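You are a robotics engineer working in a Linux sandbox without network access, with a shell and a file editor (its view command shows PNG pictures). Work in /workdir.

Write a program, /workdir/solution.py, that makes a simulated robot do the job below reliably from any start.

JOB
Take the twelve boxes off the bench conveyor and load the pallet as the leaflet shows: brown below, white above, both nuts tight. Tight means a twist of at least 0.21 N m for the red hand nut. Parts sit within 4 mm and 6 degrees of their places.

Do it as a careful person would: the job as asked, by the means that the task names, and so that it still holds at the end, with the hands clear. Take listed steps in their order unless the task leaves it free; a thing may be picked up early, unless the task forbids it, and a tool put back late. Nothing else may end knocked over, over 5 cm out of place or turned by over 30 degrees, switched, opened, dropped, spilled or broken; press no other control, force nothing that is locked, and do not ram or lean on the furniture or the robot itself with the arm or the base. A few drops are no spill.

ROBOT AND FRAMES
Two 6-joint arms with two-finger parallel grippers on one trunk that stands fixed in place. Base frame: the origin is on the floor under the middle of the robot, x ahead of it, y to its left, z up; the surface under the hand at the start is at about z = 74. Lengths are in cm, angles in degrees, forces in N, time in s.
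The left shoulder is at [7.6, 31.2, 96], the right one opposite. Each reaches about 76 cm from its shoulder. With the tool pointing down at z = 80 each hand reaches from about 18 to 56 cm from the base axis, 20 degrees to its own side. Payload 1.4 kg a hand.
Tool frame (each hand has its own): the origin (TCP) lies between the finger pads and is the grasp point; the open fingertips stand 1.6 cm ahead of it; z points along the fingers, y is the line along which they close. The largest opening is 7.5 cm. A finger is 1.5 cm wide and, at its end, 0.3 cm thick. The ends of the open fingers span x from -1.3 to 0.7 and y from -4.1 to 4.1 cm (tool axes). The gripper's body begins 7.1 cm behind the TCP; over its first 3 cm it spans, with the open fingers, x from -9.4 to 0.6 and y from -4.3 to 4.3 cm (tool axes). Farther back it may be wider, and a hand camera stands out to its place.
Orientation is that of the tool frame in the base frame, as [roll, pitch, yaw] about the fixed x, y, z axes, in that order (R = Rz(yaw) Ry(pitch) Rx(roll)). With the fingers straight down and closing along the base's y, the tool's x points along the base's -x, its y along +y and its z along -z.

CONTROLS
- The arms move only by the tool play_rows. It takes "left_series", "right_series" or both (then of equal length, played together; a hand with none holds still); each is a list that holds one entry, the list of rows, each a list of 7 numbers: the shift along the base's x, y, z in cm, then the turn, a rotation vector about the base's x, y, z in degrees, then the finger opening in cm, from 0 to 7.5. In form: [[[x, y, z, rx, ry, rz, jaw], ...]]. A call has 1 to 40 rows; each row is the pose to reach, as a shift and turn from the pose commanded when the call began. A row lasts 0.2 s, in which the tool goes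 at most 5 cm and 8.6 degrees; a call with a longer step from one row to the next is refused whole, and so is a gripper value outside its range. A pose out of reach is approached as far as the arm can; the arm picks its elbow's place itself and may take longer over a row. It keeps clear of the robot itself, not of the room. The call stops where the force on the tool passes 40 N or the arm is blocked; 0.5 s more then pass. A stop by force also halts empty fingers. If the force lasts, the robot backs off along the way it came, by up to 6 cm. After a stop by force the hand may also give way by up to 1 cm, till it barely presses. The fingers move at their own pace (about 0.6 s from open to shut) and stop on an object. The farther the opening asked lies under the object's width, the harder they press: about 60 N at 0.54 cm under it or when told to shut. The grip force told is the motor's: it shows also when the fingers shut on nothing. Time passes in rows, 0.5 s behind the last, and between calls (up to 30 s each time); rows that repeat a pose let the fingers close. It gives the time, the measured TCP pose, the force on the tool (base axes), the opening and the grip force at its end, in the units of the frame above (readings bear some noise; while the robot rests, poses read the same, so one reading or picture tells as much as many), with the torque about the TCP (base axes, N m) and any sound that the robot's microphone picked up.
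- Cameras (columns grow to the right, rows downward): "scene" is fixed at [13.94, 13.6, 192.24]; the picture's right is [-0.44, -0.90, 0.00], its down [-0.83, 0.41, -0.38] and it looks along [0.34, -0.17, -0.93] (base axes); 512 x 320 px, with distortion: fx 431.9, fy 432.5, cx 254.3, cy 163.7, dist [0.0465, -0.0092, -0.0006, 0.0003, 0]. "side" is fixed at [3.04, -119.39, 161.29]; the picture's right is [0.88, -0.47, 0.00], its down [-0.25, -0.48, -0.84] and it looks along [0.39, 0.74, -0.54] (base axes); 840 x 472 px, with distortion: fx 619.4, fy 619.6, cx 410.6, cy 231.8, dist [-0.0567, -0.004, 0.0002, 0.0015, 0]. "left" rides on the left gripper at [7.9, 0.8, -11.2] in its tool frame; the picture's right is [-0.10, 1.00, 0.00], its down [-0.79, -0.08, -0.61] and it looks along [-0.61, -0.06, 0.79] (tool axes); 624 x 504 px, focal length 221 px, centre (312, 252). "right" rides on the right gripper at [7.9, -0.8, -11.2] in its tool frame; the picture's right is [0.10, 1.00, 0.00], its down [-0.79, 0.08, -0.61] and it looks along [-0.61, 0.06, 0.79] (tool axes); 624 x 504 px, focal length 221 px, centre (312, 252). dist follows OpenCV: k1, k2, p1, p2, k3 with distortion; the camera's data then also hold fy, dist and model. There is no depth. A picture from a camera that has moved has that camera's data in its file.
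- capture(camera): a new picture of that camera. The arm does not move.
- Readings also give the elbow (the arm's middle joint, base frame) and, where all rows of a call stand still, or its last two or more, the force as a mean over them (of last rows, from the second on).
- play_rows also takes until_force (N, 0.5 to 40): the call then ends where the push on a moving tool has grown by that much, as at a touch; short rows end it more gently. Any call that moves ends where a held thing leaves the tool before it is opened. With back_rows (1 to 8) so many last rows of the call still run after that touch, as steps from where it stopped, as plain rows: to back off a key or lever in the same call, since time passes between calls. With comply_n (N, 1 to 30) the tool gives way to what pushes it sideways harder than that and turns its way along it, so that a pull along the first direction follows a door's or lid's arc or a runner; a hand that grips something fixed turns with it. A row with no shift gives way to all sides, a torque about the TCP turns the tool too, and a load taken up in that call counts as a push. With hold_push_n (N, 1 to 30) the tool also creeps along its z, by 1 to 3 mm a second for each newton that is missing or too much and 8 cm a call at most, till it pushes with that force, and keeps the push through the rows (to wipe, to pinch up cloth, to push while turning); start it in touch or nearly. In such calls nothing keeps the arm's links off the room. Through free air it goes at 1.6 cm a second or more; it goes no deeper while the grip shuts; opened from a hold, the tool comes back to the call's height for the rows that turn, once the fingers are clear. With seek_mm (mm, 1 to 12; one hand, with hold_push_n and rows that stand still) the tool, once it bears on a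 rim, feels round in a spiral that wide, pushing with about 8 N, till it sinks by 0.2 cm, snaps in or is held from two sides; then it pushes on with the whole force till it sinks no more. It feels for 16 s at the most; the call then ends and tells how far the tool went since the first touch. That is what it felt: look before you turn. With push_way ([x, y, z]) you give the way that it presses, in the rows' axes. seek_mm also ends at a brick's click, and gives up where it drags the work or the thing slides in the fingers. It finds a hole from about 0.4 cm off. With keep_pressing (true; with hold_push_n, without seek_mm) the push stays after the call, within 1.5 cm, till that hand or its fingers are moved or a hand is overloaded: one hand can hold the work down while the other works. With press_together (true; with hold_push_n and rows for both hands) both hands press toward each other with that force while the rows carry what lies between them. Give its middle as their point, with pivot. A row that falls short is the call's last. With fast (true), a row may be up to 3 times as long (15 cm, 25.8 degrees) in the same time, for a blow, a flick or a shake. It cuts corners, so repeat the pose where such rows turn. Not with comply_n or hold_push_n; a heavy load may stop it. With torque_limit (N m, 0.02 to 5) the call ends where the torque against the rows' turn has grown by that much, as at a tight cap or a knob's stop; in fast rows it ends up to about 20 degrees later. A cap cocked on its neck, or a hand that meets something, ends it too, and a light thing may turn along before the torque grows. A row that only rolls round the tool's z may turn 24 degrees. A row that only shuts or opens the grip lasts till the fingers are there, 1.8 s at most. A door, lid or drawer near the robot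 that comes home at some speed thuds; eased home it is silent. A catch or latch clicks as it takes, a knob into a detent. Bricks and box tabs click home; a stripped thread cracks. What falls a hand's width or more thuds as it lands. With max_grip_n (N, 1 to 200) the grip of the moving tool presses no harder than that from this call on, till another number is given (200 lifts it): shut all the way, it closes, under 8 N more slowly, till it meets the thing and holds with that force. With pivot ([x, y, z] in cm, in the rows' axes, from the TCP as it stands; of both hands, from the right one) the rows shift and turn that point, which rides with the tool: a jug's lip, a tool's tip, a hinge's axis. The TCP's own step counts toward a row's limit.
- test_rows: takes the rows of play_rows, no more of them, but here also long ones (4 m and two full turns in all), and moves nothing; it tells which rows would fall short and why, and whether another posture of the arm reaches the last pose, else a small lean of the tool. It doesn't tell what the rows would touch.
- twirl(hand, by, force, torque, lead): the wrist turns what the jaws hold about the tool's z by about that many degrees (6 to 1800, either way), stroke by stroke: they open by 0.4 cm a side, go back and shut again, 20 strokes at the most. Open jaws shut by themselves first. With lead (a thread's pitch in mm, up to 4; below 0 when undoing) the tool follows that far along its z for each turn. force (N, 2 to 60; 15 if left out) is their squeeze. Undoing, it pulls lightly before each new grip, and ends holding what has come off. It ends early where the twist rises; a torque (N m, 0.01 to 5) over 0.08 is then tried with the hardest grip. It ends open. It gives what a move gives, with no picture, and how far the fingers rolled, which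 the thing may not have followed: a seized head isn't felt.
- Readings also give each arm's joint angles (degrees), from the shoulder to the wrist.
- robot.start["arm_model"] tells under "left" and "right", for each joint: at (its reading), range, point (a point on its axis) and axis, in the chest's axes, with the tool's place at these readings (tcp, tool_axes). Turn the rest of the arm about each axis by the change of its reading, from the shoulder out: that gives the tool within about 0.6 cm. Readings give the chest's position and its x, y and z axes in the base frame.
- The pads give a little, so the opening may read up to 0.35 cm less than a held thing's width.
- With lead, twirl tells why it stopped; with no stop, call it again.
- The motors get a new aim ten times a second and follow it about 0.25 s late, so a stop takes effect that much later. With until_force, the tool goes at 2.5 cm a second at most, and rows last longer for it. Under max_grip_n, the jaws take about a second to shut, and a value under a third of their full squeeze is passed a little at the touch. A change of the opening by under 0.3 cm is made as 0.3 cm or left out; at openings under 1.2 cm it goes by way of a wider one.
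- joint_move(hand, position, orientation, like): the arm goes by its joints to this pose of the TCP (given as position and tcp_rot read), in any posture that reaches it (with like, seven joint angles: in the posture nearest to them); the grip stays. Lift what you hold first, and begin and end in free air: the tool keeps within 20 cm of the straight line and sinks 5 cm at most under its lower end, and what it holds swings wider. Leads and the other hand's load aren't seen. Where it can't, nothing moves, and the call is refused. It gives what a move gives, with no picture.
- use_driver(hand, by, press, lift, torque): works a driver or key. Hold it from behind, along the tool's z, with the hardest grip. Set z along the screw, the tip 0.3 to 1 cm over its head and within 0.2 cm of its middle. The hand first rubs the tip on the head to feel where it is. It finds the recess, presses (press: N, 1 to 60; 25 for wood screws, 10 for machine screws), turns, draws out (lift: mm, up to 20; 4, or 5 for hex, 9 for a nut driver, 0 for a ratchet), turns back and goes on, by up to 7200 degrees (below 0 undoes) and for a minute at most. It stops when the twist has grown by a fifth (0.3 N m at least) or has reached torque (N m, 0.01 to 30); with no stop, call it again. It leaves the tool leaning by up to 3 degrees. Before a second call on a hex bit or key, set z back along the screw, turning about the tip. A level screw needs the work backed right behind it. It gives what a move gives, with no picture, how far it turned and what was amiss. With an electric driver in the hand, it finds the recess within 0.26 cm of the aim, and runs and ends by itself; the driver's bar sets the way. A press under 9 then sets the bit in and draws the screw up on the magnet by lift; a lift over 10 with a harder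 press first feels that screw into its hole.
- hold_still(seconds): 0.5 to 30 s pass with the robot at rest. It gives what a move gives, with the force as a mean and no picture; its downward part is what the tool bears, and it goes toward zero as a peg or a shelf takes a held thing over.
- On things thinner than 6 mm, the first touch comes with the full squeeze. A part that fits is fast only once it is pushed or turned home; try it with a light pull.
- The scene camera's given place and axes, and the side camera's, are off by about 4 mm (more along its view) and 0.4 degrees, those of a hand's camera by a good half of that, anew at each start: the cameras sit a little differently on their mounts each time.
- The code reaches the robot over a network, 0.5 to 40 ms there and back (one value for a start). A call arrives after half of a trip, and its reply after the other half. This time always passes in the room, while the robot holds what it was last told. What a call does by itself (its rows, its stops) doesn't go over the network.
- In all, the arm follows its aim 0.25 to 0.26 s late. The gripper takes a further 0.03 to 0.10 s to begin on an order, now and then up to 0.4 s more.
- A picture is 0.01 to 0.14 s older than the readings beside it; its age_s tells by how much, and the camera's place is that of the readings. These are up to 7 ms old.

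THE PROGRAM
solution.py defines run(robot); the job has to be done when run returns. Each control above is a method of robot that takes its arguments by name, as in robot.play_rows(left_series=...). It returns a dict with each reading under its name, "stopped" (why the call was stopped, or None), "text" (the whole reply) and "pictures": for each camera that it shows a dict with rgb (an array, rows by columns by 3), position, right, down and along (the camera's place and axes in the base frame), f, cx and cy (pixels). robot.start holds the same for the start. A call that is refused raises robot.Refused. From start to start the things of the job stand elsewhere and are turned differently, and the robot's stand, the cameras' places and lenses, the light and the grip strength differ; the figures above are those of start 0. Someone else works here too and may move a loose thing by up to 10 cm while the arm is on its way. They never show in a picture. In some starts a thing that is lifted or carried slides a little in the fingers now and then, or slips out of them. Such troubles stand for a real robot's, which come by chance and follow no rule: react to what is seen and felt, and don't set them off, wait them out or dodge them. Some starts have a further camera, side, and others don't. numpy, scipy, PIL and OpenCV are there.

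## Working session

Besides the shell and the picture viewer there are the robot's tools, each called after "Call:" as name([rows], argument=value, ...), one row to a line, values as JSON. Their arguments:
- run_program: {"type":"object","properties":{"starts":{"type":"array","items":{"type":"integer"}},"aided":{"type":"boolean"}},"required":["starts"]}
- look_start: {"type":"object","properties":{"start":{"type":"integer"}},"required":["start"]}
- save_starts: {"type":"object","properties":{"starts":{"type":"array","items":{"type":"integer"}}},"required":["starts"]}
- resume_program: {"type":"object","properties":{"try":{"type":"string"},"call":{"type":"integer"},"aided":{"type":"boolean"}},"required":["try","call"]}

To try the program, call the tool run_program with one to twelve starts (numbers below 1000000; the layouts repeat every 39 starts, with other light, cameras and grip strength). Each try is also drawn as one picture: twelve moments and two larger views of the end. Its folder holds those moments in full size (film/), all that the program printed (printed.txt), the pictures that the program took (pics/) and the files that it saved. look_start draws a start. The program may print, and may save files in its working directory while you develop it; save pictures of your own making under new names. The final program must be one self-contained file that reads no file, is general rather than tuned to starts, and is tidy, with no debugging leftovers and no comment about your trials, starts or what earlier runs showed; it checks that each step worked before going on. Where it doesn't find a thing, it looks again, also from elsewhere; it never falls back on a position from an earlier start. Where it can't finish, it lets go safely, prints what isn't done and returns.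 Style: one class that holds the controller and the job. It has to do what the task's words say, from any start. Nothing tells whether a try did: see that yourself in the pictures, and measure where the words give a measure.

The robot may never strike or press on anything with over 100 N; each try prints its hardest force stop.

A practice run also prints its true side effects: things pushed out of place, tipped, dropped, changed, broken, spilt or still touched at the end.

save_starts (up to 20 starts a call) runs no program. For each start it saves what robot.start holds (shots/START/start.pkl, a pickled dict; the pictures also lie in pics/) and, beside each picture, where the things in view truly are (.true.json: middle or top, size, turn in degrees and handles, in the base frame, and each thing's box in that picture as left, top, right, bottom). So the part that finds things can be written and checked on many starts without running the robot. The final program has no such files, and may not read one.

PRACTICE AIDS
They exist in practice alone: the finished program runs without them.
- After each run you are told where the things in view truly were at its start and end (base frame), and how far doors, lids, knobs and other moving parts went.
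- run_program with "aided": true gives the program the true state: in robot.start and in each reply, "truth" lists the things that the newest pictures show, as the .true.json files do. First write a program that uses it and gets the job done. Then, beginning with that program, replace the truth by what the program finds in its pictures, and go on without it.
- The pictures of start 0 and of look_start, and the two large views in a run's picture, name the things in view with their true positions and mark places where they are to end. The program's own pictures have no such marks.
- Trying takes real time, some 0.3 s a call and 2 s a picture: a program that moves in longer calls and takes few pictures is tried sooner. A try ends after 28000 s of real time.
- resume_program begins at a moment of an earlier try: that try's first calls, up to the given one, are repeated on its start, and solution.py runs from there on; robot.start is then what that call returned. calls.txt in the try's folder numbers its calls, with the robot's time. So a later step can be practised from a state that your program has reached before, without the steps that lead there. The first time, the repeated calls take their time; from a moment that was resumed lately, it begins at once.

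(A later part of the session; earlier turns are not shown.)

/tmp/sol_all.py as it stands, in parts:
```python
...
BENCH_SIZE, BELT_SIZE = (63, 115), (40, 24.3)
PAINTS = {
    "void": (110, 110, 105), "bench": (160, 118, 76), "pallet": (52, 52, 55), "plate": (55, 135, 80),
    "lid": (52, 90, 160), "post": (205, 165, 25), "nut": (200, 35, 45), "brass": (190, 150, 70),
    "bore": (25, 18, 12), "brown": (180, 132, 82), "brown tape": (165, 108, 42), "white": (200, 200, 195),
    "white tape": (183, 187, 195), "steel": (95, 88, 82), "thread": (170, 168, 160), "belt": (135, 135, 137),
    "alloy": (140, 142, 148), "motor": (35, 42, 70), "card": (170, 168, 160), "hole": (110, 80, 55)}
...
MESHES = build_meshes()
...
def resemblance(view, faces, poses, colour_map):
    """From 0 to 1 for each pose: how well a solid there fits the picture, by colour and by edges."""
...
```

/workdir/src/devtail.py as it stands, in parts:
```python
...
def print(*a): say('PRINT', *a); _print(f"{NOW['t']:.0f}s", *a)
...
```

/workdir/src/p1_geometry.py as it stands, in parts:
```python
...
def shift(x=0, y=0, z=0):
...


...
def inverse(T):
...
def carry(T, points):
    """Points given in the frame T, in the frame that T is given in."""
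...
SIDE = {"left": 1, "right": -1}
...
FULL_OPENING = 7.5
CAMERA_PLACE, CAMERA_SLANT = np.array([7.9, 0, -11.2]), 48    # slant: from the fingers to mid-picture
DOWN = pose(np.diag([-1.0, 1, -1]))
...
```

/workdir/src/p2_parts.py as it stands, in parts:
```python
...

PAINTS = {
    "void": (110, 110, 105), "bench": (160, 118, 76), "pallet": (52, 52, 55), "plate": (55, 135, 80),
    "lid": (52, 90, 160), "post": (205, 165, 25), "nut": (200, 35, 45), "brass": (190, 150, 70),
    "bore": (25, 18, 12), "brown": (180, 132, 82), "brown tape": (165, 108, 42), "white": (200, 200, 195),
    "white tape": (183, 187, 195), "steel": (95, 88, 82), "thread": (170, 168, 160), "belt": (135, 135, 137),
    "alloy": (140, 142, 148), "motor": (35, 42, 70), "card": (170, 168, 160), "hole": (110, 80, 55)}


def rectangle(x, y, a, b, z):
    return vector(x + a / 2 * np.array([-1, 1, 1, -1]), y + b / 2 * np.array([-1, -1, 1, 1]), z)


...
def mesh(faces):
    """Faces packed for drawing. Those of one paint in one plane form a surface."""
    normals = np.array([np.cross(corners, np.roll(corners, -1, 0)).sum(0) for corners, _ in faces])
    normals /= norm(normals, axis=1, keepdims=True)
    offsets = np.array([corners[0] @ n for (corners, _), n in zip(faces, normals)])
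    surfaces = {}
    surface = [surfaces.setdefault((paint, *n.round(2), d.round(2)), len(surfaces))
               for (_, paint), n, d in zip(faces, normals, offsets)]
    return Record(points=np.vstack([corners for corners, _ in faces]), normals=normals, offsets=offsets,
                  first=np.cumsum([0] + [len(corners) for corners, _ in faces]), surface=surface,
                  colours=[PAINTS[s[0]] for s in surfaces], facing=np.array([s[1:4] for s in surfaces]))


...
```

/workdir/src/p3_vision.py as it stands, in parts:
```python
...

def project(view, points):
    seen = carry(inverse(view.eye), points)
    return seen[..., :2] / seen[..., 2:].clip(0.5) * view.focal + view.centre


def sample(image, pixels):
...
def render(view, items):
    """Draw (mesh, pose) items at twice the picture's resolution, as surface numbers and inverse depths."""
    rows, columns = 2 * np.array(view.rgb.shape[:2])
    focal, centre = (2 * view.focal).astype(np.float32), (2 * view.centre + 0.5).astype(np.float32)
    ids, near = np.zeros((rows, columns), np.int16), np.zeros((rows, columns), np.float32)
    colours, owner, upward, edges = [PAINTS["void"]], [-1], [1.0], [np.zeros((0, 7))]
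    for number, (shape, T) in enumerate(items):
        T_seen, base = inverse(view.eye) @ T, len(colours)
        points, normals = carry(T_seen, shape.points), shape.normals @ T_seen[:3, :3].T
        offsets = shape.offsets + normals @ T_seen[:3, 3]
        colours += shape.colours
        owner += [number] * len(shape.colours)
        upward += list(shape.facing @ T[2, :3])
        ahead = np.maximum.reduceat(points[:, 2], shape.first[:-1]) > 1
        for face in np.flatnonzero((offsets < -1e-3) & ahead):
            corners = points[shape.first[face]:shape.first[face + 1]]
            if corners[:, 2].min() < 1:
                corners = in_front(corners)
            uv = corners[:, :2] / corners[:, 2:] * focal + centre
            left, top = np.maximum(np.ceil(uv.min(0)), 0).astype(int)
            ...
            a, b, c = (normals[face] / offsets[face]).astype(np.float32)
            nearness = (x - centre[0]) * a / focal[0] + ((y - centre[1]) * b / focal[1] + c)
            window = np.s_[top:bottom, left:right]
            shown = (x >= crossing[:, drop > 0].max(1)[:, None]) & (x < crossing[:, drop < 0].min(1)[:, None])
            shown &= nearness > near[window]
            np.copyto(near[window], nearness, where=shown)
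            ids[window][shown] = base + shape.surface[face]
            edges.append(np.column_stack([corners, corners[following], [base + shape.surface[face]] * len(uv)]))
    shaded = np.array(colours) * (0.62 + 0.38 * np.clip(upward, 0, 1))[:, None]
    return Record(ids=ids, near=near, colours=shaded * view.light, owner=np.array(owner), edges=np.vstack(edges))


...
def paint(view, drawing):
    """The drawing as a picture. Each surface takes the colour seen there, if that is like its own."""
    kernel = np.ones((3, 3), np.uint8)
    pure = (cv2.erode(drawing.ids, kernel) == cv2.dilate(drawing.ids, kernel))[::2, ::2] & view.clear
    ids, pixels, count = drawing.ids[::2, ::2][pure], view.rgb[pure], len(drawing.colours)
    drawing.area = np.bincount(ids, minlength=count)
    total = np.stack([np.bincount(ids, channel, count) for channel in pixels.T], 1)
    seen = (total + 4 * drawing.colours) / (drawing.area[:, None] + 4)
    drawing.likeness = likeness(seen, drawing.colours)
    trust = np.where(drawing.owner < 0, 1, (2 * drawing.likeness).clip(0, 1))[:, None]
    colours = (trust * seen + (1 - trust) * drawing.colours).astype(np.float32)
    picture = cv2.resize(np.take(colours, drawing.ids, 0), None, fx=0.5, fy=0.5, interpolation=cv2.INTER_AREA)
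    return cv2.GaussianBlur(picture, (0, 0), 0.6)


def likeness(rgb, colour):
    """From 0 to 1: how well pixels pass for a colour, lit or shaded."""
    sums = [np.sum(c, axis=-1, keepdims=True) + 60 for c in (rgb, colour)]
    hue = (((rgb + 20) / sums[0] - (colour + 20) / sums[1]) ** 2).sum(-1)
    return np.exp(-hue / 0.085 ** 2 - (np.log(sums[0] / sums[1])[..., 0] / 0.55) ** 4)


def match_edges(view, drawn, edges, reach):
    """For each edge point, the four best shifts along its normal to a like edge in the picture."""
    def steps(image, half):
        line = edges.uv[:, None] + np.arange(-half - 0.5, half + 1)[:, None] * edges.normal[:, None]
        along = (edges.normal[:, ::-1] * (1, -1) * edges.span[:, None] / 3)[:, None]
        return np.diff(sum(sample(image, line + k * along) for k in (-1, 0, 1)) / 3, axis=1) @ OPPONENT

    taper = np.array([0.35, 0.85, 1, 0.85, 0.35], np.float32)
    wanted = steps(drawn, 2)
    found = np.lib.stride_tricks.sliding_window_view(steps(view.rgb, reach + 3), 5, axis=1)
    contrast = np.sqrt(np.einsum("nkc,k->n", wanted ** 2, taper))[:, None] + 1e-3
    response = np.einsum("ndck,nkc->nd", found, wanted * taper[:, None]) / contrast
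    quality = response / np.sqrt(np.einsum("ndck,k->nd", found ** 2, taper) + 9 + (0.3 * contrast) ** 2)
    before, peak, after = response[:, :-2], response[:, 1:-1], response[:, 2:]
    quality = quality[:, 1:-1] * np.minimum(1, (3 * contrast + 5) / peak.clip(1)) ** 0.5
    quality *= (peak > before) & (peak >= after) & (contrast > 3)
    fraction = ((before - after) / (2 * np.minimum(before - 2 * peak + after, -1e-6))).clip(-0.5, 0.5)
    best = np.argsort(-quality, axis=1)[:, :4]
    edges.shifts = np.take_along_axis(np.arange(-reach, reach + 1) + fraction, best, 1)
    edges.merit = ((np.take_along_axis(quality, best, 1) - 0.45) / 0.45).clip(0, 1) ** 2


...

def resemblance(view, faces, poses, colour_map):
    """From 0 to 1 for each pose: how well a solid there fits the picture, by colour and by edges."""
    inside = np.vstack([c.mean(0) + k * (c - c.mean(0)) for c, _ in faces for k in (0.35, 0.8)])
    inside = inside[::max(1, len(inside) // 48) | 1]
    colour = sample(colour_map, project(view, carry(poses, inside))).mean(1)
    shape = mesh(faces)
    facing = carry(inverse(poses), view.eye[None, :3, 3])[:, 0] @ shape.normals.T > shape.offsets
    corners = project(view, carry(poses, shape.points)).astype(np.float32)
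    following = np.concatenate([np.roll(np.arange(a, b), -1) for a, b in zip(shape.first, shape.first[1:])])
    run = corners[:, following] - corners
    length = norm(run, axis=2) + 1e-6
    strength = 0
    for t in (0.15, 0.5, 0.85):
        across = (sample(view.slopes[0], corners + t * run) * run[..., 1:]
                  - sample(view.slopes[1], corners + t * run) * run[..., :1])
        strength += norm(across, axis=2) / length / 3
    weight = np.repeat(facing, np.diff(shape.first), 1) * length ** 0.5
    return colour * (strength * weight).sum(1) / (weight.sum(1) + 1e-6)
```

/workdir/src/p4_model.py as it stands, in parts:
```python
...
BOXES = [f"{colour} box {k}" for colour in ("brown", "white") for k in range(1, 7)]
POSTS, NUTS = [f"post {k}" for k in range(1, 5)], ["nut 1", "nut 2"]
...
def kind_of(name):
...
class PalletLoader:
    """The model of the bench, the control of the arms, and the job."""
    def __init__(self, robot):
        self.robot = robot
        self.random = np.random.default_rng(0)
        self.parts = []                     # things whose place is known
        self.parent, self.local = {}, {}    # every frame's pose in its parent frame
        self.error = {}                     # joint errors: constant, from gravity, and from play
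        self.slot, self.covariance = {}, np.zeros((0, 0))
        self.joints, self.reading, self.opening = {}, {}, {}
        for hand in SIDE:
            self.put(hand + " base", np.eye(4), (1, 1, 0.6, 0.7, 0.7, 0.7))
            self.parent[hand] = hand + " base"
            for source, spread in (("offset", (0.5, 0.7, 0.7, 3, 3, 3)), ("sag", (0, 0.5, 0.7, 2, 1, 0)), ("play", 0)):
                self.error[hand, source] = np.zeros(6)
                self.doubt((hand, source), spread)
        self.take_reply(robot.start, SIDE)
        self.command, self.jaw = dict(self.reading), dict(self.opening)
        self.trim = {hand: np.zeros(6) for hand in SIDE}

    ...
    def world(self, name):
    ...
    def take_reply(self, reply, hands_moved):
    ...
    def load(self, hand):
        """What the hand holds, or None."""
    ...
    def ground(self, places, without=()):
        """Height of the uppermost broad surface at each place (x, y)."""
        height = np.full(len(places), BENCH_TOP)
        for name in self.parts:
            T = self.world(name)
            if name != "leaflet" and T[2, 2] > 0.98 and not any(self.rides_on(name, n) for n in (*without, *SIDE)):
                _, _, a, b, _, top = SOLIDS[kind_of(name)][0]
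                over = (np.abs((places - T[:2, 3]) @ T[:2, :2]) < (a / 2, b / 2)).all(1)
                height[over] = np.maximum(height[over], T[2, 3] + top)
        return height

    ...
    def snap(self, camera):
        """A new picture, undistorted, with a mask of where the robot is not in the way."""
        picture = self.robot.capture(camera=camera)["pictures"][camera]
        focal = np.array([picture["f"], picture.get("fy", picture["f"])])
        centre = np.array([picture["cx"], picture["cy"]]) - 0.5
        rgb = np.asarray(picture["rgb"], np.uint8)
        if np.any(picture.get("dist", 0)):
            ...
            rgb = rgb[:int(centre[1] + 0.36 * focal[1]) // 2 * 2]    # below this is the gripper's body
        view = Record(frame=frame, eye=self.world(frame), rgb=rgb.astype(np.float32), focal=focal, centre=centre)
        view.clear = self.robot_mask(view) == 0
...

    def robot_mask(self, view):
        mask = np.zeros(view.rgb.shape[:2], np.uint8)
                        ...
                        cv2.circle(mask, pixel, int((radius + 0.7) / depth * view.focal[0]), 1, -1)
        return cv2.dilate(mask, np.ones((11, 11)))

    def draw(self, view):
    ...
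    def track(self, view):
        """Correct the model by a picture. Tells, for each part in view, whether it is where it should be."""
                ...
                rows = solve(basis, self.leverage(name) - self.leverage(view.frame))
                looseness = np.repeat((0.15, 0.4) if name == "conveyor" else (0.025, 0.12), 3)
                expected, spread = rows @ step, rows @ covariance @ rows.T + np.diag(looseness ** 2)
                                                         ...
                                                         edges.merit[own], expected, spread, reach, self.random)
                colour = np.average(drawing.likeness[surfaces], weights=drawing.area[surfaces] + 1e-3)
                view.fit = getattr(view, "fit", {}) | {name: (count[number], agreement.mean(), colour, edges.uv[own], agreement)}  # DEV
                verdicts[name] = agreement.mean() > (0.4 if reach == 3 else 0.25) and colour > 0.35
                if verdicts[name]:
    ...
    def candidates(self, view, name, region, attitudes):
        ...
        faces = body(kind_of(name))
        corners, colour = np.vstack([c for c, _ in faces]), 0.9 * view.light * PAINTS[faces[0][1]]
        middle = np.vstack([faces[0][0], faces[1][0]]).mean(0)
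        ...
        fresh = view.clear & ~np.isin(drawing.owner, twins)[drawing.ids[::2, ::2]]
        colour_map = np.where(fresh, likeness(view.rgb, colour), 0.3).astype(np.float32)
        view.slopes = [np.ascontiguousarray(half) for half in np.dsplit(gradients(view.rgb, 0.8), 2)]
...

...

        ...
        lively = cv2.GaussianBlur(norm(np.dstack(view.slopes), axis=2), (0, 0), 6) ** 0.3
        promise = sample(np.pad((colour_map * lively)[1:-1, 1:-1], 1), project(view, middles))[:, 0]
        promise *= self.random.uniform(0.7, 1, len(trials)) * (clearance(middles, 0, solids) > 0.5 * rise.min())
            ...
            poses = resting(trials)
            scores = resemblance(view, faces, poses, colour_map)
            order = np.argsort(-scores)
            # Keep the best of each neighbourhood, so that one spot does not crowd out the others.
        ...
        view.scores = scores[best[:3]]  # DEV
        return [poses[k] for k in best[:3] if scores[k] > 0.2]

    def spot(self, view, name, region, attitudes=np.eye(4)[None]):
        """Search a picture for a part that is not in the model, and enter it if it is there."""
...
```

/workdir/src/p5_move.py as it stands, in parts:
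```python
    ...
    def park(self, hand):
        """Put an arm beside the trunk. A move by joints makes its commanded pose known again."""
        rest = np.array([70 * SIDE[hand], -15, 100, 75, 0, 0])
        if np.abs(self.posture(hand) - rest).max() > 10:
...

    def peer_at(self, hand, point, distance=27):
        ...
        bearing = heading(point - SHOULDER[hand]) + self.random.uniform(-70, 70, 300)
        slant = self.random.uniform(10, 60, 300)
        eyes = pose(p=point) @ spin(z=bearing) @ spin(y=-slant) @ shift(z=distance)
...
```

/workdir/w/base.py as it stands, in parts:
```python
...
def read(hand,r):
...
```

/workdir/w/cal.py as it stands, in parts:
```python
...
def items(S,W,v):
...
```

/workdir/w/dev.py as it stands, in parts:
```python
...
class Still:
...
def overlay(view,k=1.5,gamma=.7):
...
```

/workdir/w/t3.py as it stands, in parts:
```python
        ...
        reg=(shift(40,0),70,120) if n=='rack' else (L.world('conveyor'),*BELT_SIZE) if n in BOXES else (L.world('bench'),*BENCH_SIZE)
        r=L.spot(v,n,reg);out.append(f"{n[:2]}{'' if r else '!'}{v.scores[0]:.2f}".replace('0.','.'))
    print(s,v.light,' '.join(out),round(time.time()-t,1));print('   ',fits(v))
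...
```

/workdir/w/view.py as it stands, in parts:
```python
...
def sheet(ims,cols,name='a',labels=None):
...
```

```bash
cd /workdir/src && python - <<'E'
s=open('p4_model.py').read()
s=s.replace("self.command, self.jaw = dict(self.reading), dict(self.opening)","self.command, self.jaw = dict(self.reading), dict.fromkeys(SIDE, FULL_OPENING)")
s=s.replace("""            scores = resemblance(view, faces, poses, colour_map)
""","""            within = (np.abs((trials[:, :2] - frame[:2, 3]) @ frame[:2, :2]) < (length / 2, width / 2)).all(1)
            scores = resemblance(view, faces, poses, colour_map) * within
""")
open('p4_model.py','w').write(s)
E
cd ../w && cat >> dev.py <<'E'
def runlog(d): return pickle.load(open(glob.glob(f'/workdir/runs/{d}/log.pkl')[0],'rb'))
def shots(d): return [e for e in runlog(d) if e['kind']=='pic']
def picture(e): return {e['cam']:dict(e['pic'],rgb=cv2.imdecode(e['pic']['rgb'],1))}
def restore(e):
    import copy
    L=PalletLoader.__new__(PalletLoader);L.__dict__.update(copy.deepcopy(e['state']));L.robot=Still(dict(pictures=picture(e)));return L
E
cat > t4.py <<'E'
from dev import *
ims=[];stats={}
for d in sys.argv[1:]:
    log=runlog('010_start'+d);L=PalletLoader(Still(log[0]['reply']))
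    for e in log:
        if e['kind']=='move': L.take_reply(e['reply'],SIDE);continue
        L.robot.pics=picture(e);v=L.snap(e['cam']);t=time.time();out=[]
        if e['cam']=='scene':
            for n in ['rack','pallet','plate','lid']+NUTS+BOXES:
                reg=(shift(40,0),70,120) if n=='rack' else (L.world('conveyor'),*BELT_SIZE) if n in BOXES else (L.world('bench'),*BENCH_SIZE)
                r=L.spot(v,n,reg);out.append(f"{n[:2]}{'' if r else '!'}{v.scores[0]:.2f}".replace('0.','.'))
        else: out=[n for n,x in L.track(v).items() if not x]
        print(d,e['cam'],v.light,' '.join(out),round(time.time()-t,1));ims.append(overlay(v,1))
        dr=L.draw(v);k=np.ones((5,5),np.uint8);pure=(cv2.erode(dr.ids,k)==cv2.dilate(dr.ids,k))[::2,::2]&v.clear;ids=dr.ids[::2,::2];i=1
        for n in L.parts:
            m=MESHES[kind_of(n)]
            for c,f in zip(m.colours,m.facing):
                mk=pure&(ids==i);i+=1
                if mk.sum()>8: stats.setdefault(([p for p in PAINTS if PAINTS[p]==c][0],'top' if f[2]>.5 else 'side',e['cam']=='scene'),[]).append(np.median(v.rgb[mk],0)/v.light)
for k in sorted(stats):
    a=np.array(stats[k]);ch=(a+20)/(a+20).sum(1,keepdims=True)
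    if len(a)>3: print(*k,len(a),np.median(a,0).round(),'sd',(100*ch.std(0)).round(1),'br',np.percentile(a.sum(1)/np.median(a.sum(1)),[5,95]))
sheet(ims[:12],3)
E
python t4.py 14 20 34 36 42
```

```text
Traceback (most recent call last):
  File "/workdir/w/t4.py", line 10, in <module>
    reg=(shift(40,0),70,120) if n=='rack' else (L.world('conveyor'),*BELT_SIZE) if n in BOXES else (L.world('bench'),*BENCH_SIZE)
                                                                                                    ~~~~~~~^^^^^^^^^
  File "/tmp/sol_all.py", line 575, in world
    return np.eye(4) if name is None else self.world(self.parent[name]) @ self.local[name]
                                                     ~~~~~~~~~~~^^^^^^
KeyError: 'bench'
```

View /workdir/w/a.png

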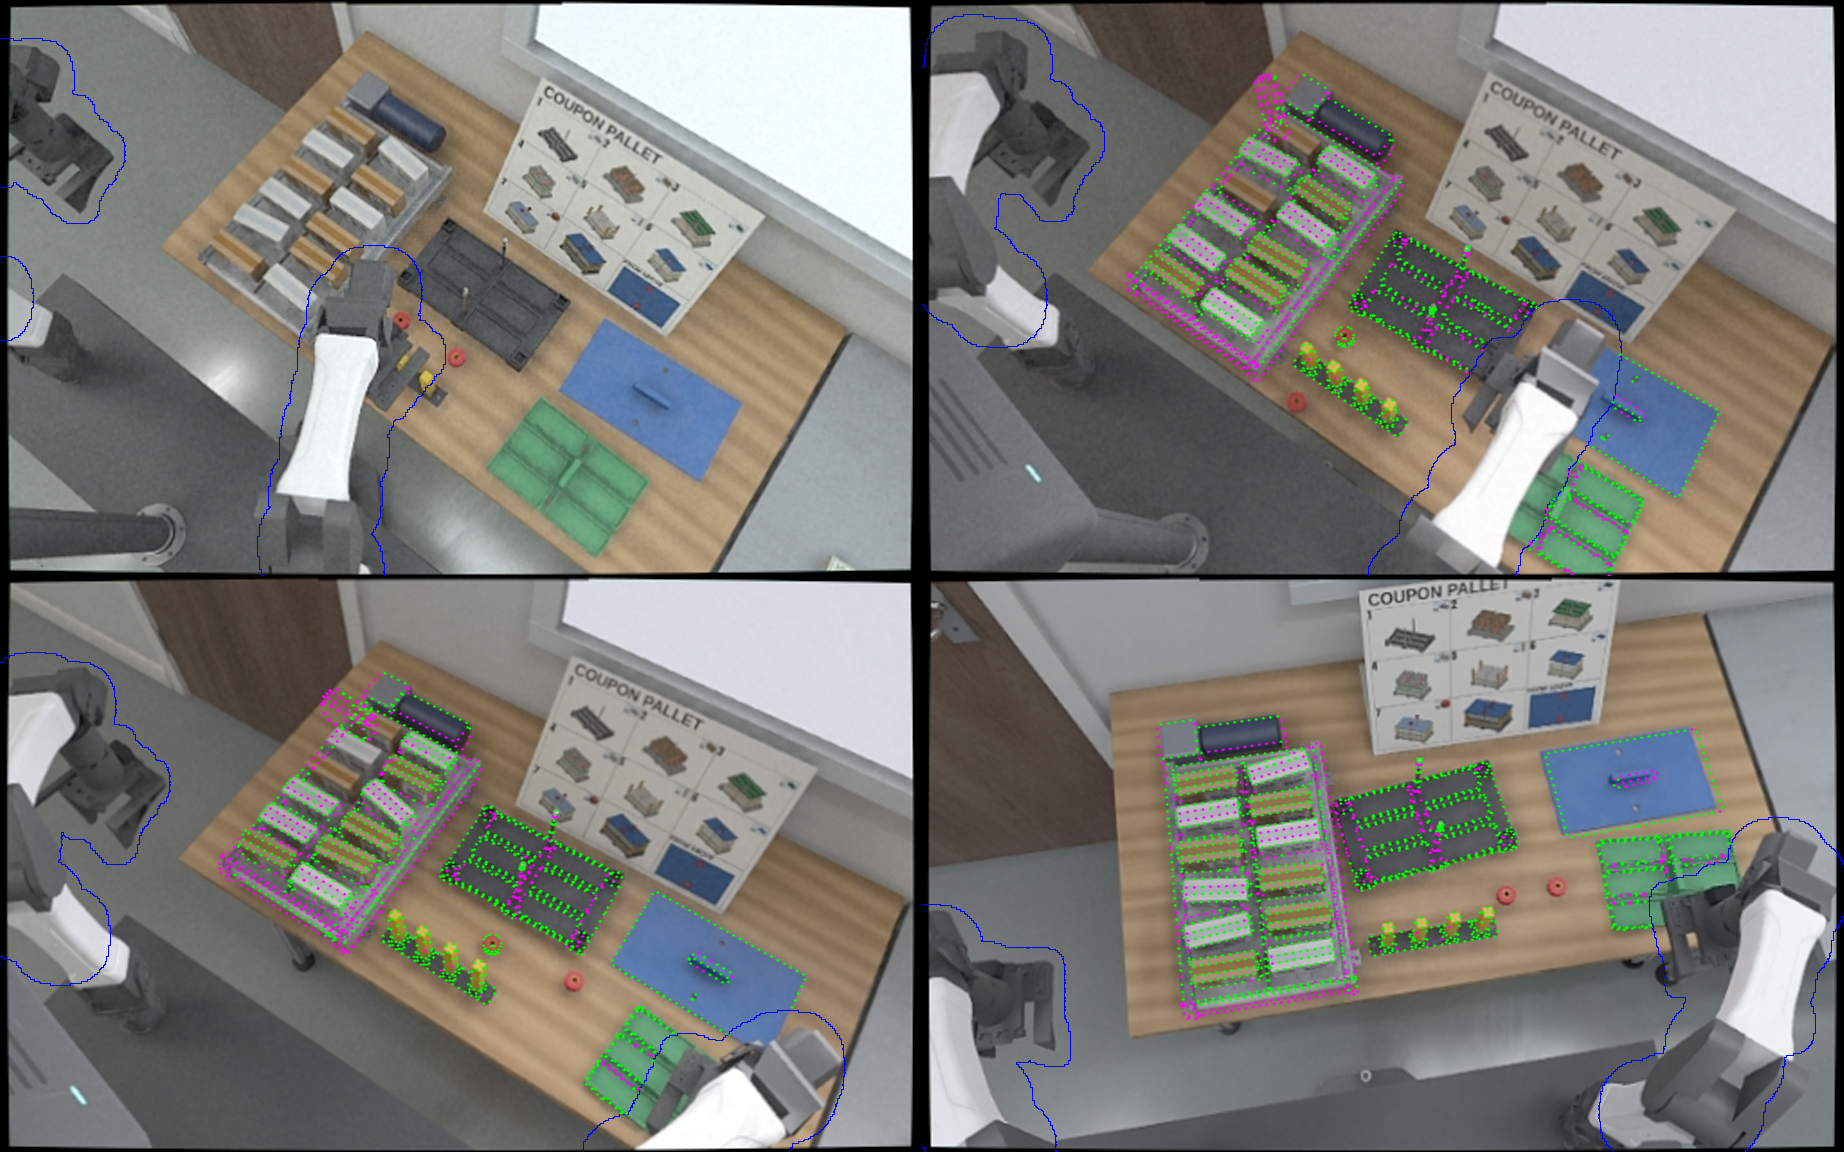

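```bash
cd /workdir/src && python - <<'E'
s=open('p4_model.py').read()
a=s.index("        view = Record(frame=frame");b=s.index("    def robot_mask")
s=s[:a]+'''        view = Record(frame=frame, eye=self.world(frame), rgb=balanced(rgb), focal=focal, centre=centre)
        view.clear = self.robot_mask(view) == 0
        return view

'''+s[b:]
s=s.replace("0.9 * view.light * PAINTS[faces[0][1]]","0.9 * np.array(PAINTS[faces[0][1]])")
open('p4_model.py','w').write(s)
s=open('p3_vision.py').read()
s=s.replace("colours=shaded * view.light,","colours=shaded,")
a=s.index("def likeness");b=s.index("def match_edges")
s=s[:a]+s[b:]
s=s.replace('''def project(view''','''def likeness(rgb, colour):
    """From 0 to 1: how well pixels pass for a colour, lit or shaded, pale or strong."""
    light, due = (np.sum(c, axis=-1, keepdims=True) + 60 for c in (rgb, colour))
    tint = (np.asarray(colour) + 20) / due - 1 / 3
    off, strength = (rgb + 20) / light - 1 / 3 - tint, norm(tint, axis=-1)
    along = (off * tint).sum(-1) / (strength + 1e-6)
    hue = ((off ** 2).sum(-1) - along ** 2) / (0.04 + 0.08 * strength) ** 2
    return np.exp(-hue - (along / (0.04 + 0.36 * strength)) ** 4 - (np.log(light / due)[..., 0] / 0.6) ** 4)


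def balanced(rgb):
    """The picture with its greys made neutral and the bench brought to its usual brightness."""
    pixels, gain = rgb[::3, ::3].reshape(-1, 3).astype(float), np.ones(3)
    for width in (0.3, 0.2, 0.12):
        grey = pixels[(np.ptp(pixels * gain, axis=1) < width * pixels.max(1)) & (np.abs(pixels.max(1) - 150) < 90)]
        if len(grey) > 200:
            gain = np.median(grey.mean(1, keepdims=True) / grey, axis=0)
    for _ in range(2):
        wood = pixels[likeness(pixels * gain, PAINTS["bench"]) > 0.6]
        if len(wood) > 200:
            gain *= sum(PAINTS["bench"]) / np.percentile(wood @ gain, 65)
    return (rgb * gain).astype(np.float32)


def project(view''')
open('p3_vision.py','w').write(s)
E
cd ../w; sed -i "s/^                reg=/                if n!='rack' and 'rack' not in L.parts: break\n                reg=/; s/else: out=\[n for/elif L.parts: out=[n for/" t4.py; python t4.py 14 20 34 36 42
```

```text
Traceback (most recent call last):
  File "/workdir/w/t4.py", line 14, in <module>
    print(d,e['cam'],v.light,' '.join(out),round(time.time()-t,1));ims.append(overlay(v,1))
                     ^^^^^^^
AttributeError: 'types.SimpleNamespace' object has no attribute 'light'
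```

```bash
cd /workdir/w; sed -i "s/v.light,//; s|/v.light||" t4.py; python t4.py 14 20 34 36 42
```

```text
14 scene ra.38 pa.53 pl.48 li.59 nu!.03 nu!.03 br.62 br.62 br.59 br.59 br.58 br.50 wh.89 wh.82 wh.81 wh.81 wh.77 wh.76 4.8
14 right  0.5
14 right  0.2Traceback (most recent call last):
  File "/workdir/w/t4.py", line 13, in <module>
    elif L.parts: out=[n for n,x in L.track(v).items() if not x]
                                    ~~~~~~~^^^
  File "/tmp/sol_all.py", line 747, in track
    matrix, evidence = slope.T @ slope, slope.T @ align_pictures(view, drawn, edges, reach)
                                                  ~~~~~~~~~~~~~~^^^^^^^^^^^^^^^^^^^^^^^^^^^
  File "/tmp/sol_all.py", line 514, in align_pictures
    mask[tuple(np.rint(edges.uv).astype(int).T[::-1])] = 1
    ~~~~^^^^^^^^^^^^^^^^^^^^^^^^^^^^^^^^^^^^^^^^^^^^^^
IndexError: index 330 is out of bounds for axis 0 with size 330
```

```bash
cd /workdir/src && sed -i 's|        return cv2.dilate(mask, np.ones((11, 11)))|        return cv2.dilate(mask, np.ones((11, 11)), borderValue=1)|' p4_model.py && sed -i 's|"nut": (200, 35, 45)|"nut": (200, 65, 60)|' p2_parts.py; cd ../w; python t4.py 14 20 34 36 42
```

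```text
14 scene ra.38 pa.53 pl.48 li.59 nu.25 nu!.24 br.62 br.62 br.59 br.59 br.58 br.51 wh.89 wh.82 wh.80 wh.81 wh.77 wh.76 5.6
14 right  0.5
14 right  0.2
14 left conveyor white box 5 brown box 4 white box 4 nut 1 white box 1 0.6
14 left conveyor white box 5 white box 4 0.3
20 scene ra.54 pa.57 pl!.28 li.61 nu.64 nu.30 br.61 br!.55 br!.55 br!.54 br!.54 br!.55 wh.68 wh.65 wh.58 wh.53 wh.50 wh.43 6.4
20 right  0.4
20 right  0.1
20 left conveyor brown box 1 0.4
20 left conveyor nut 2 0.2
34 scene ra.28 pa.55 pl.50 li.61 nu.41 nu.26 br.65 br.64 br.63 br.62 br.62 br.62 wh.95 wh.91 wh.91 wh.87 wh.86 wh.82 5.0
34 right conveyor white box 5 brown box 1 brown box 6 0.7
34 right  0.1
34 left conveyor nut 2 0.6
34 left conveyor nut 2 0.3
36 scene ra.34 pa.55 pl!.51 li.61 nu.40 nu!.32 br.66 br.64 br.61 br.60 br.57 br.54 wh.92 wh.81 wh.81 wh.81 wh.76 wh.67 5.4
36 right pallet 0.4
36 right  0.2
36 left conveyor brown box 6 brown box 4 white box 4 brown box 1 0.4
42 scene ra.49 pa.54 pl!.56 li.61 nu.70 nu.54 br.69 br.68 br.58 br.57 br.57 br.57 wh.85 wh.82 wh.68 wh.65 wh.60 wh.54 5.6
42 right  0.4
42 right  0.2
42 left conveyor 0.5
42 left conveyor 0.2
alloy side False 29 [125. 104.  85.] sd [3.2 0.2 3.2] br [0.65 1.35]
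alloy side True 5 [48. 46. 50.] sd [1.5 0.2 1.6] br [0.94 1.87]
alloy top False 19 [112. 112. 112.] sd [0.7 0.3 0.8] br [0.81 1.26]
alloy top True 10 [111. 111. 116.] sd [0.3 0.3 0.6] br [0.86 1.06]
belt side False 4 [111.  90.  72.] sd [0.3 0.1 0.4] br [0.86 1.07]
belt top False 10 [108. 105. 107.] sd [1.4 0.4 1.8] br [0.85 1.21]
belt top True 5 [97. 90. 92.] sd [1.6 0.3 1.9] br [0.93 1.12]
bench top False 19 [139. 113.  84.] sd [1.8 1.  0.8] br [0.96 1.05]
bench top True 5 [138. 112.  82.] sd [0.5 0.3 0.2] br [0.99 1.02]
bore top False 8 [38. 24.  0.] sd [1.5 1.7 2.7] br [0.46 1.66]
brown side False 59 [76. 64. 49.] sd [1.6 0.4 1.7] br [0.55 1.44]
brown side True 8 [77. 72. 61.] sd [2.6 0.3 2.5] br [0.61 1.49]
brown top False 34 [154. 127.  94.] sd [1.  0.5 0.6] br [0.9  1.21]
brown top True 25 [155. 124.  93.] sd [0.2 0.1 0.2] br [0.92 1.09]
brown tape side False 16 [70. 52. 38.] sd [2.1 0.3 2.4] br [0.72 2.11]
brown tape top False 32 [138.  96.  57.] sd [2.7 0.5 3.1] br [0.9  1.36]
brown tape top True 25 [127.  88.  48.] sd [0.5 0.1 0.6] br [0.91 1.12]
hole top False 6 [78. 65. 62.] sd [1.  0.9 1.8] br [0.77 1.09]
lid side False 10 [23. 45. 89.] sd [0.7 0.4 1. ] br [0.83 1.15]
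lid top False 20 [ 66. 101. 164.] sd [0.5 0.4 0.9] br [0.9  1.09]
lid top True 10 [ 69. 102. 166.] sd [0.4 0.1 0.4] br [0.98 1.06]
motor side False 4 [41. 34. 34.] sd [3.7 0.6 4.3] br [0.74 2.23]
motor side True 6 [41. 34. 34.] sd [2.3 0.6 2.6] br [0.62 1.31]
motor top False 4 [60. 64. 83.] sd [0.7 0.1 0.8] br [0.88 1.09]
motor top True 5 [42. 47. 66.] sd [0.6 0.1 0.6] br [0.97 1.19]
nut side False 7 [99. 19. 18.] sd [3.2 2.  2.2] br [0.77 1.95]
nut top False 15 [191.  58.  67.] sd [5.7 4.  2. ] br [0.82 1.18]
pallet side False 85 [22. 21. 21.] sd [1.4 0.3 1.3] br [0.37 1.74]
pallet top False 41 [54. 54. 56.] sd [0.6 0.2 0.6] br [0.75 1.17]
pallet top True 10 [57. 56. 56.] sd [0.9 0.2 1. ] br [0.87 1.1 ]
plate side False 15 [31. 65. 40.] sd [1.9 1.7 0.9] br [0.59 1.16]
plate top False 16 [ 74. 140. 100.] sd [0.6 0.7 0.3] br [0.75 1.12]
post side False 65 [131.  99.  20.] sd [2.  1.1 2.7] br [0.68 1.37]
post side True 7 [126.  96.  17.] sd [0.6 0.4 0.8] br [0.94 1.27]
post top False 26 [207. 176.  58.] sd [3.1 0.7 3. ] br [0.78 1.22]
post top True 5 [240. 214.  56.] sd [3.  0.6 3.5] br [0.89 1.07]
steel side False 18 [51. 44. 44.] sd [2.5 0.5 2.5] br [0.78 2.07]
steel top False 6 [53. 48. 45.] sd [0.6 0.2 0.8] br [0.91 1.25]
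thread side False 17 [151. 149. 146.] sd [0.8 0.3 0.7] br [0.52 1.25]
thread side True 5 [177. 173. 169.] sd [0.2 0.  0.1] br [0.95 1.04]
white side False 73 [89. 87. 85.] sd [0.6 0.2 0.6] br [0.59 1.4 ]
white side True 15 [77. 76. 74.] sd [1.  0.2 1.2] br [0.8  1.58]
white top False 42 [191. 188. 189.] sd [0.4 0.2 0.5] br [0.78 1.18]
white top True 30 [190. 189. 189.] sd [0.2 0.1 0.2] br [0.91 1.05]
white tape side False 22 [ 96.  99. 105.] sd [0.7 0.1 0.7] br [0.7  1.44]
white tape top False 39 [169. 172. 179.] sd [0.2 0.2 0.3] br [0.85 1.26]
white tape top True 30 [167. 170. 176.] sd [0.2 0.1 0.2] br [0.91 1.06]
```

```bash
cd /workdir/src && python - <<'E'
s=open('p2_parts.py').read()
a=s.index("PAINTS = {");b=s.index("def rectangle")
s=s[:a]+'''PAINTS = {
    "void": (105, 105, 102), "bench": (148, 119, 88), "pallet": (58, 58, 59), "plate": (78, 148, 105),
    "lid": (71, 107, 175), "post": (235, 195, 55), "nut": (205, 62, 66), "brass": (190, 150, 80),
    "bore": (38, 26, 8), "brown": (164, 133, 99), "brown tape": (140, 98, 56), "white": (202, 200, 200),
    "white tape": (180, 183, 190), "steel": (110, 97, 92), "thread": (290, 285, 280), "belt": (112, 110, 112),
    "alloy": (135, 133, 135), "motor": (55, 58, 80), "card": (170, 168, 160), "hole": (100, 82, 70)}
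SHADE = 0.5    # brightness of an upright face, as against a level one


'''+s[b:]
open('p2_parts.py','w').write(s)
s=open('p3_vision.py').read()
s=s.replace("(0.62 + 0.38 * np.clip(upward, 0, 1))","(SHADE + (1 - SHADE) * np.clip(upward, 0, 1))")
s=s.replace("    edges.shifts = np.take","    edges.contrast = contrast[:, 0]\n    edges.shifts = np.take")
a=s.index("def resemblance")
s=s[:a]+'''def resemblance(view, faces, poses, colour_maps):
    """From 0 to 1 for each pose: how well a solid there fits the picture, by colour and by edges.

    colour_maps tells how like the solid each pixel is, in light and in shade.
    """
    shape, eye = mesh(faces), carry(inverse(poses), view.eye[None, :3, 3])[:, 0]
    colour = area = edge = outline = 1e-6
    for (corners, _), normal, offset in zip(faces, shape.normals, shape.offsets):
        pixels, facing = project(view, carry(poses, corners)).astype(np.float32), eye @ normal > offset
        middle, run = pixels.mean(1, keepdims=True), np.roll(pixels, -1, 1) - pixels
        size = facing * np.abs((pixels[..., 0] * run[..., 1] - pixels[..., 1] * run[..., 0]).sum(1))
        lit, shaded = sum(sample(colour_maps, middle + k * (pixels - middle)).mean(1) for k in (0.55, 0.8)).T / 2
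        colour = colour + size * np.where(poses[:, 2, :3] @ normal > 0.5, lit, shaded)
        for t in (0.15, 0.5, 0.85):
            across = (sample(view.slopes[0], pixels + t * run) * run[..., 1:]
                      - sample(view.slopes[1], pixels + t * run) * run[..., :1])
            edge = edge + facing * norm(across, axis=2).sum(1) / 3
        area, outline = area + size, outline + facing * norm(run, axis=2).sum(1)
    return colour / (area + 1) * edge / (outline + 1)


'''
open('p3_vision.py','w').write(s)
s=open('p4_model.py').read()
s=s.replace("0.9 * np.array(PAINTS[faces[0][1]])","np.array(PAINTS[faces[0][1]])")
s=s.replace("colour_map = np.where(fresh, likeness(view.rgb, colour), 0.3).astype(np.float32)","colour_maps = np.float32(np.dstack([np.where(fresh, likeness(view.rgb, k * colour), 0.3) for k in (1, SHADE)]))")
s=s.replace("(colour_map * lively)","(colour_maps.max(2) * lively)").replace("resemblance(view, faces, poses, colour_map)","resemblance(view, faces[:2] if name in NUTS else faces, poses, colour_maps)")
s=s.replace("(count[number], agreement.mean(), colour,","(count[number], outline, colour,").replace("verdicts[name] = agreement.mean() >","verdicts[name] = outline >")
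s=s.replace("                colour = np.average(","                outline = np.average(agreement, weights=edges.contrast[own].clip(3, 20))\n                colour = np.average(")
open('p4_model.py','w').write(s)
E
cd ../w; sed -i 's/^    if len(a)>3: print/    if 0: print/; s/out=\[n for n,x in L.track(v).items() if not x\]/out=[n+str(np.array(v.fit[n][:3])) for n,x in L.track(v).items() if not x]/' t4.py; python t4.py 14 20 34 36 42
```

```text
14 scene ra.57 pa.93 pl.96 li.98 nu.24 nu.26 br.91 br.92 br.90 br.90 br.89 br.86 wh.95 wh.95 wh.93 wh.93 wh.92 wh.88 6.1
14 right nut 2[38.    0.1   0.21] 0.5
14 right nut 2[50.    0.12  0.69] 0.3
14 left conveyor[535.     0.24   0.93] nut 2[33.    0.06  0.21] white box 1[15.    0.35  0.99] 0.6
14 left conveyor[558.     0.3    0.83] 0.3
20 scene ra.64 pa.88 pl!.34 li.98 nu.87 nu.29 br.85 br.84 br.80 br.79 br.76 br.74 wh.89 wh.85 wh.84 wh.80 wh.77 wh.71 6.3
20 right  0.4
20 right  0.1
20 left conveyor[430.     0.4    0.94] 0.5
20 left nut 2[15.    0.17  0.2 ] 0.3
34 scene ra.51 pa.94 pl.95 li.98 nu.49 nu.27 br.95 br.94 br.91 br.92 br.91 br.89 wh.97 wh.97 wh.97 wh.96 wh.93 wh.84 6.2
34 right conveyor[422.     0.29   0.93] white box 5[34.    0.37  0.99] 0.7
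34 right  0.1
34 left conveyor[492.     0.3    0.87] nut 2[45.    0.14  0.28] 0.6
34 left conveyor[560.     0.32   0.83] nut 2[22.    0.25  0.42] 0.3
36 scene ra.53 pa.94 pl.87 li.98 nu.44 nu.38 br.93 br.90 br.92 br.86 br.85 br.83 wh.97 wh.93 wh.90 wh.89 wh.89 wh.89 6.6
36 right nut 2[36.    0.21  0.33] 0.5
36 right nut 2[49.    0.13  0.59] 0.2
36 left conveyor[490.     0.04   0.75] brown box 6[133.     0.11   0.77] white box 6[110.     0.06   0.96] brown box 5[97.    0.21  0.81] white box 5[69.    0.25  0.83] brown box 3[59.    0.24  0.49] white box 2[50.    0.14  0.66] brown box 2[49.    0.05  0.33] white box 3[46.    0.2   0.54] white box 4[37.    0.05  0.25] brown box 1[24.    0.1   0.63] 0.5
42 scene ra.64 pa.93 pl.96 li.99 nu.80 nu.64 br.90 br.89 br.86 br.85 br.84 br.78 wh.92 wh.89 wh.83 wh.83 wh.82 wh.80 6.1
42 right  0.5
42 right  0.3
42 left conveyor[528.     0.24   0.93] 0.6
42 left conveyor[521.     0.23   0.83] 0.3
```

View /workdir/w/a.png

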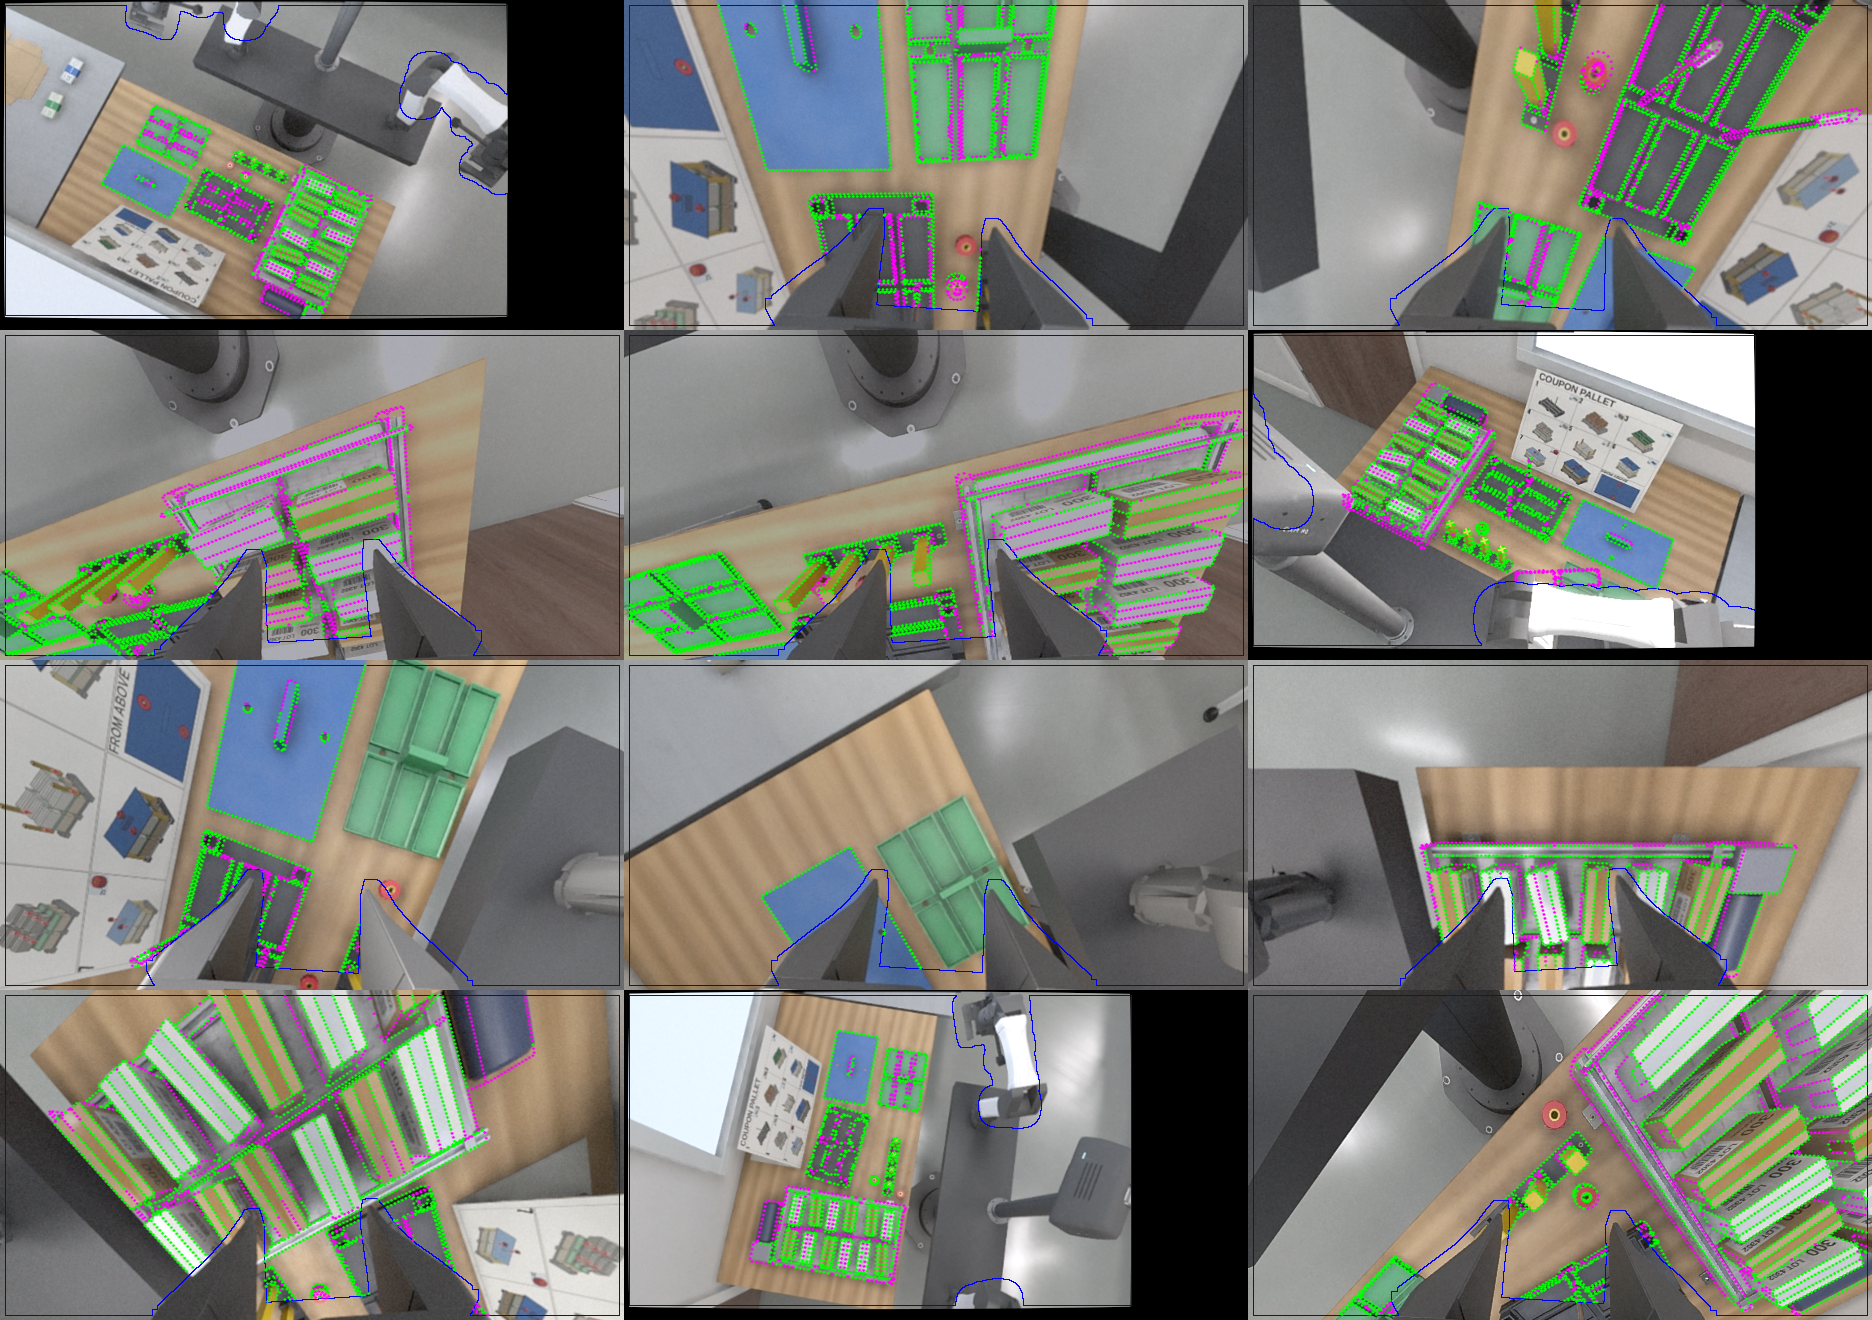

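```bash
cd /workdir/src && python - <<'E'
s=open('p1_geometry.py').read()
s=s.replace("np.array([7.9, 0, -11.2]), 48 ","np.array([7.9, 0, -11.2]), 17 ")
open('p1_geometry.py','w').write(s)
s=open('p2_parts.py').read()
s=s.replace('''as against a level one
''','''as against a level one
GLARE = {"nut": 100, "brass": 100}    # how much white a highlight may add to a glossy paint
''').replace("colours=[PAINTS[s[0]] for s in surfaces]","paints=[s[0] for s in surfaces]")
open('p2_parts.py','w').write(s)
s=open('p3_vision.py').read()
s=s.replace("def likeness(rgb, colour):","def likeness(rgb, colour, glare=0):").replace('''pale or strong."""
''','''pale or strong."""
    rgb = rgb - (rgb.min(-1) - np.min(colour, -1)).clip(0, glare)[..., None]
''')
s=s.replace('colours, owner, upward, edges = [PAINTS["void"]]','paints, owner, upward, edges = ["void"]').replace("@ T, len(colours)","@ T, len(paints)").replace("colours += shape.colours","paints += shape.paints").replace("len(shape.colours)","len(shape.paints)")
s=s.replace("shaded = np.array(colours) *","shaded = np.array([PAINTS[p] for p in paints]) *").replace("colours=shaded, owner=np.array(owner), edges","colours=shaded, glare=[GLARE.get(p, 0) for p in paints],\n                  owner=np.array(owner), edges")
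s=s.replace("likeness(seen, drawing.colours)","likeness(seen, drawing.colours, drawing.glare)")
open('p3_vision.py','w').write(s)
s=open('p4_model.py').read()
s=s.replace("""        colour_maps = np.float32(np.dstack([np.where(fresh, likeness(view.rgb, k * colour), 0.3) for k in (1, SHADE)]))
""","""        colour_maps = np.dstack([likeness(view.rgb, k * colour, GLARE.get(faces[0][1], 0)) for k in (1, SHADE)])
        colour_maps = np.where(fresh[..., None], colour_maps, 0.25).astype(np.float32)
""").replace("scores[k] > 0.2]","scores[k] > 0.33]")
s=s.replace("outline > (0.4 if reach == 3 else 0.25) and",'outline > (0.4 if reach == 3 and name != "conveyor" else 0.22) and')
s=s.replace('if name != "leaflet" and T[2, 2] > 0.98','if kind_of(name) not in ("leaflet", "nut", "post") and T[2, 2] > 0.98')
open('p4_model.py','w').write(s)
s=open('p5_move.py').read()
s=s.replace("[70 * SIDE[hand], -15","[92 * SIDE[hand], -15").replace("uniform(10, 60, 300)","uniform(20, 60, 300)")
open('p5_move.py','w').write(s)
E
cd ../w; sed -i '/dr=L.draw/,/mk.sum/d' t4.py; python t4.py 14 20 34 36 42 | grep scene; python - <<'E'
from dev import *
for d in (14,20,34,36,42):
    log=runlog(f'010_start{d}');print([ (e['t'],len(list(e['kw'].values())[0][0])) for e in log if e['kind']=='move'])
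E
```

```text
14 scene ra.57 pa.93 pl.96 li.98 nu.50 nu!.44 br.92 br.91 br.90 br.90 br.90 br.86 wh.96 wh.95 wh.93 wh.93 wh.92 wh.88 5.9
20 scene ra.63 pa.88 pl!.31 li.98 nu.88 nu!.19 br.85 br.84 br.80 br.79 br.75 br.74 wh.89 wh.85 wh.84 wh.80 wh.77 wh.72 5.2
34 scene ra.51 pa.94 pl.95 li.98 nu.59 nu!.43 br.95 br.94 br.92 br.91 br.91 br.90 wh.97 wh.97 wh.97 wh.96 wh.93 wh.85 5.8
36 scene ra.53 pa.94 pl.87 li.98 nu.71 nu!.46 br.89 br.93 br.92 br.86 br.85 br.83 wh.97 wh.93 wh.90 wh.89 wh.89 wh.89 6.2
42 scene ra.64 pa.93 pl.96 li.98 nu.80 nu.71 br.90 br.89 br.85 br.85 br.84 br.78 wh.93 wh.89 wh.83 wh.82 wh.82 wh.79 5.8
[(3.4, 14), (4.1, 1), (7.9, 16), (8.6, 1), (14.0, 24), (20.2, 28), (23.9, 15), (24.6, 1), (28.2, 15), (30.6, 9)]
[(3.4, 14), (4.1, 1), (7.3, 13), (8.0, 1), (13.6, 25), (16.3, 10), (20.9, 20), (21.6, 1), (26.8, 23), (29.0, 8)]
[(3.8, 16), (4.5, 1), (8.0, 15), (8.7, 1), (12.7, 17), (17.0, 19), (21.4, 19), (22.1, 1), (25.4, 14), (27.8, 8)]
[(4.2, 18), (4.9, 1), (8.0, 13), (8.7, 1), (13.9, 23), (19.8, 27), (22.6, 11), (23.3, 1), (28.8, 25)]
[(3.2, 13), (3.9, 1), (7.7, 16), (8.4, 1), (13.8, 24), (20.0, 28), (23.6, 15), (24.4, 1), (27.9, 15), (30.3, 9)]
```

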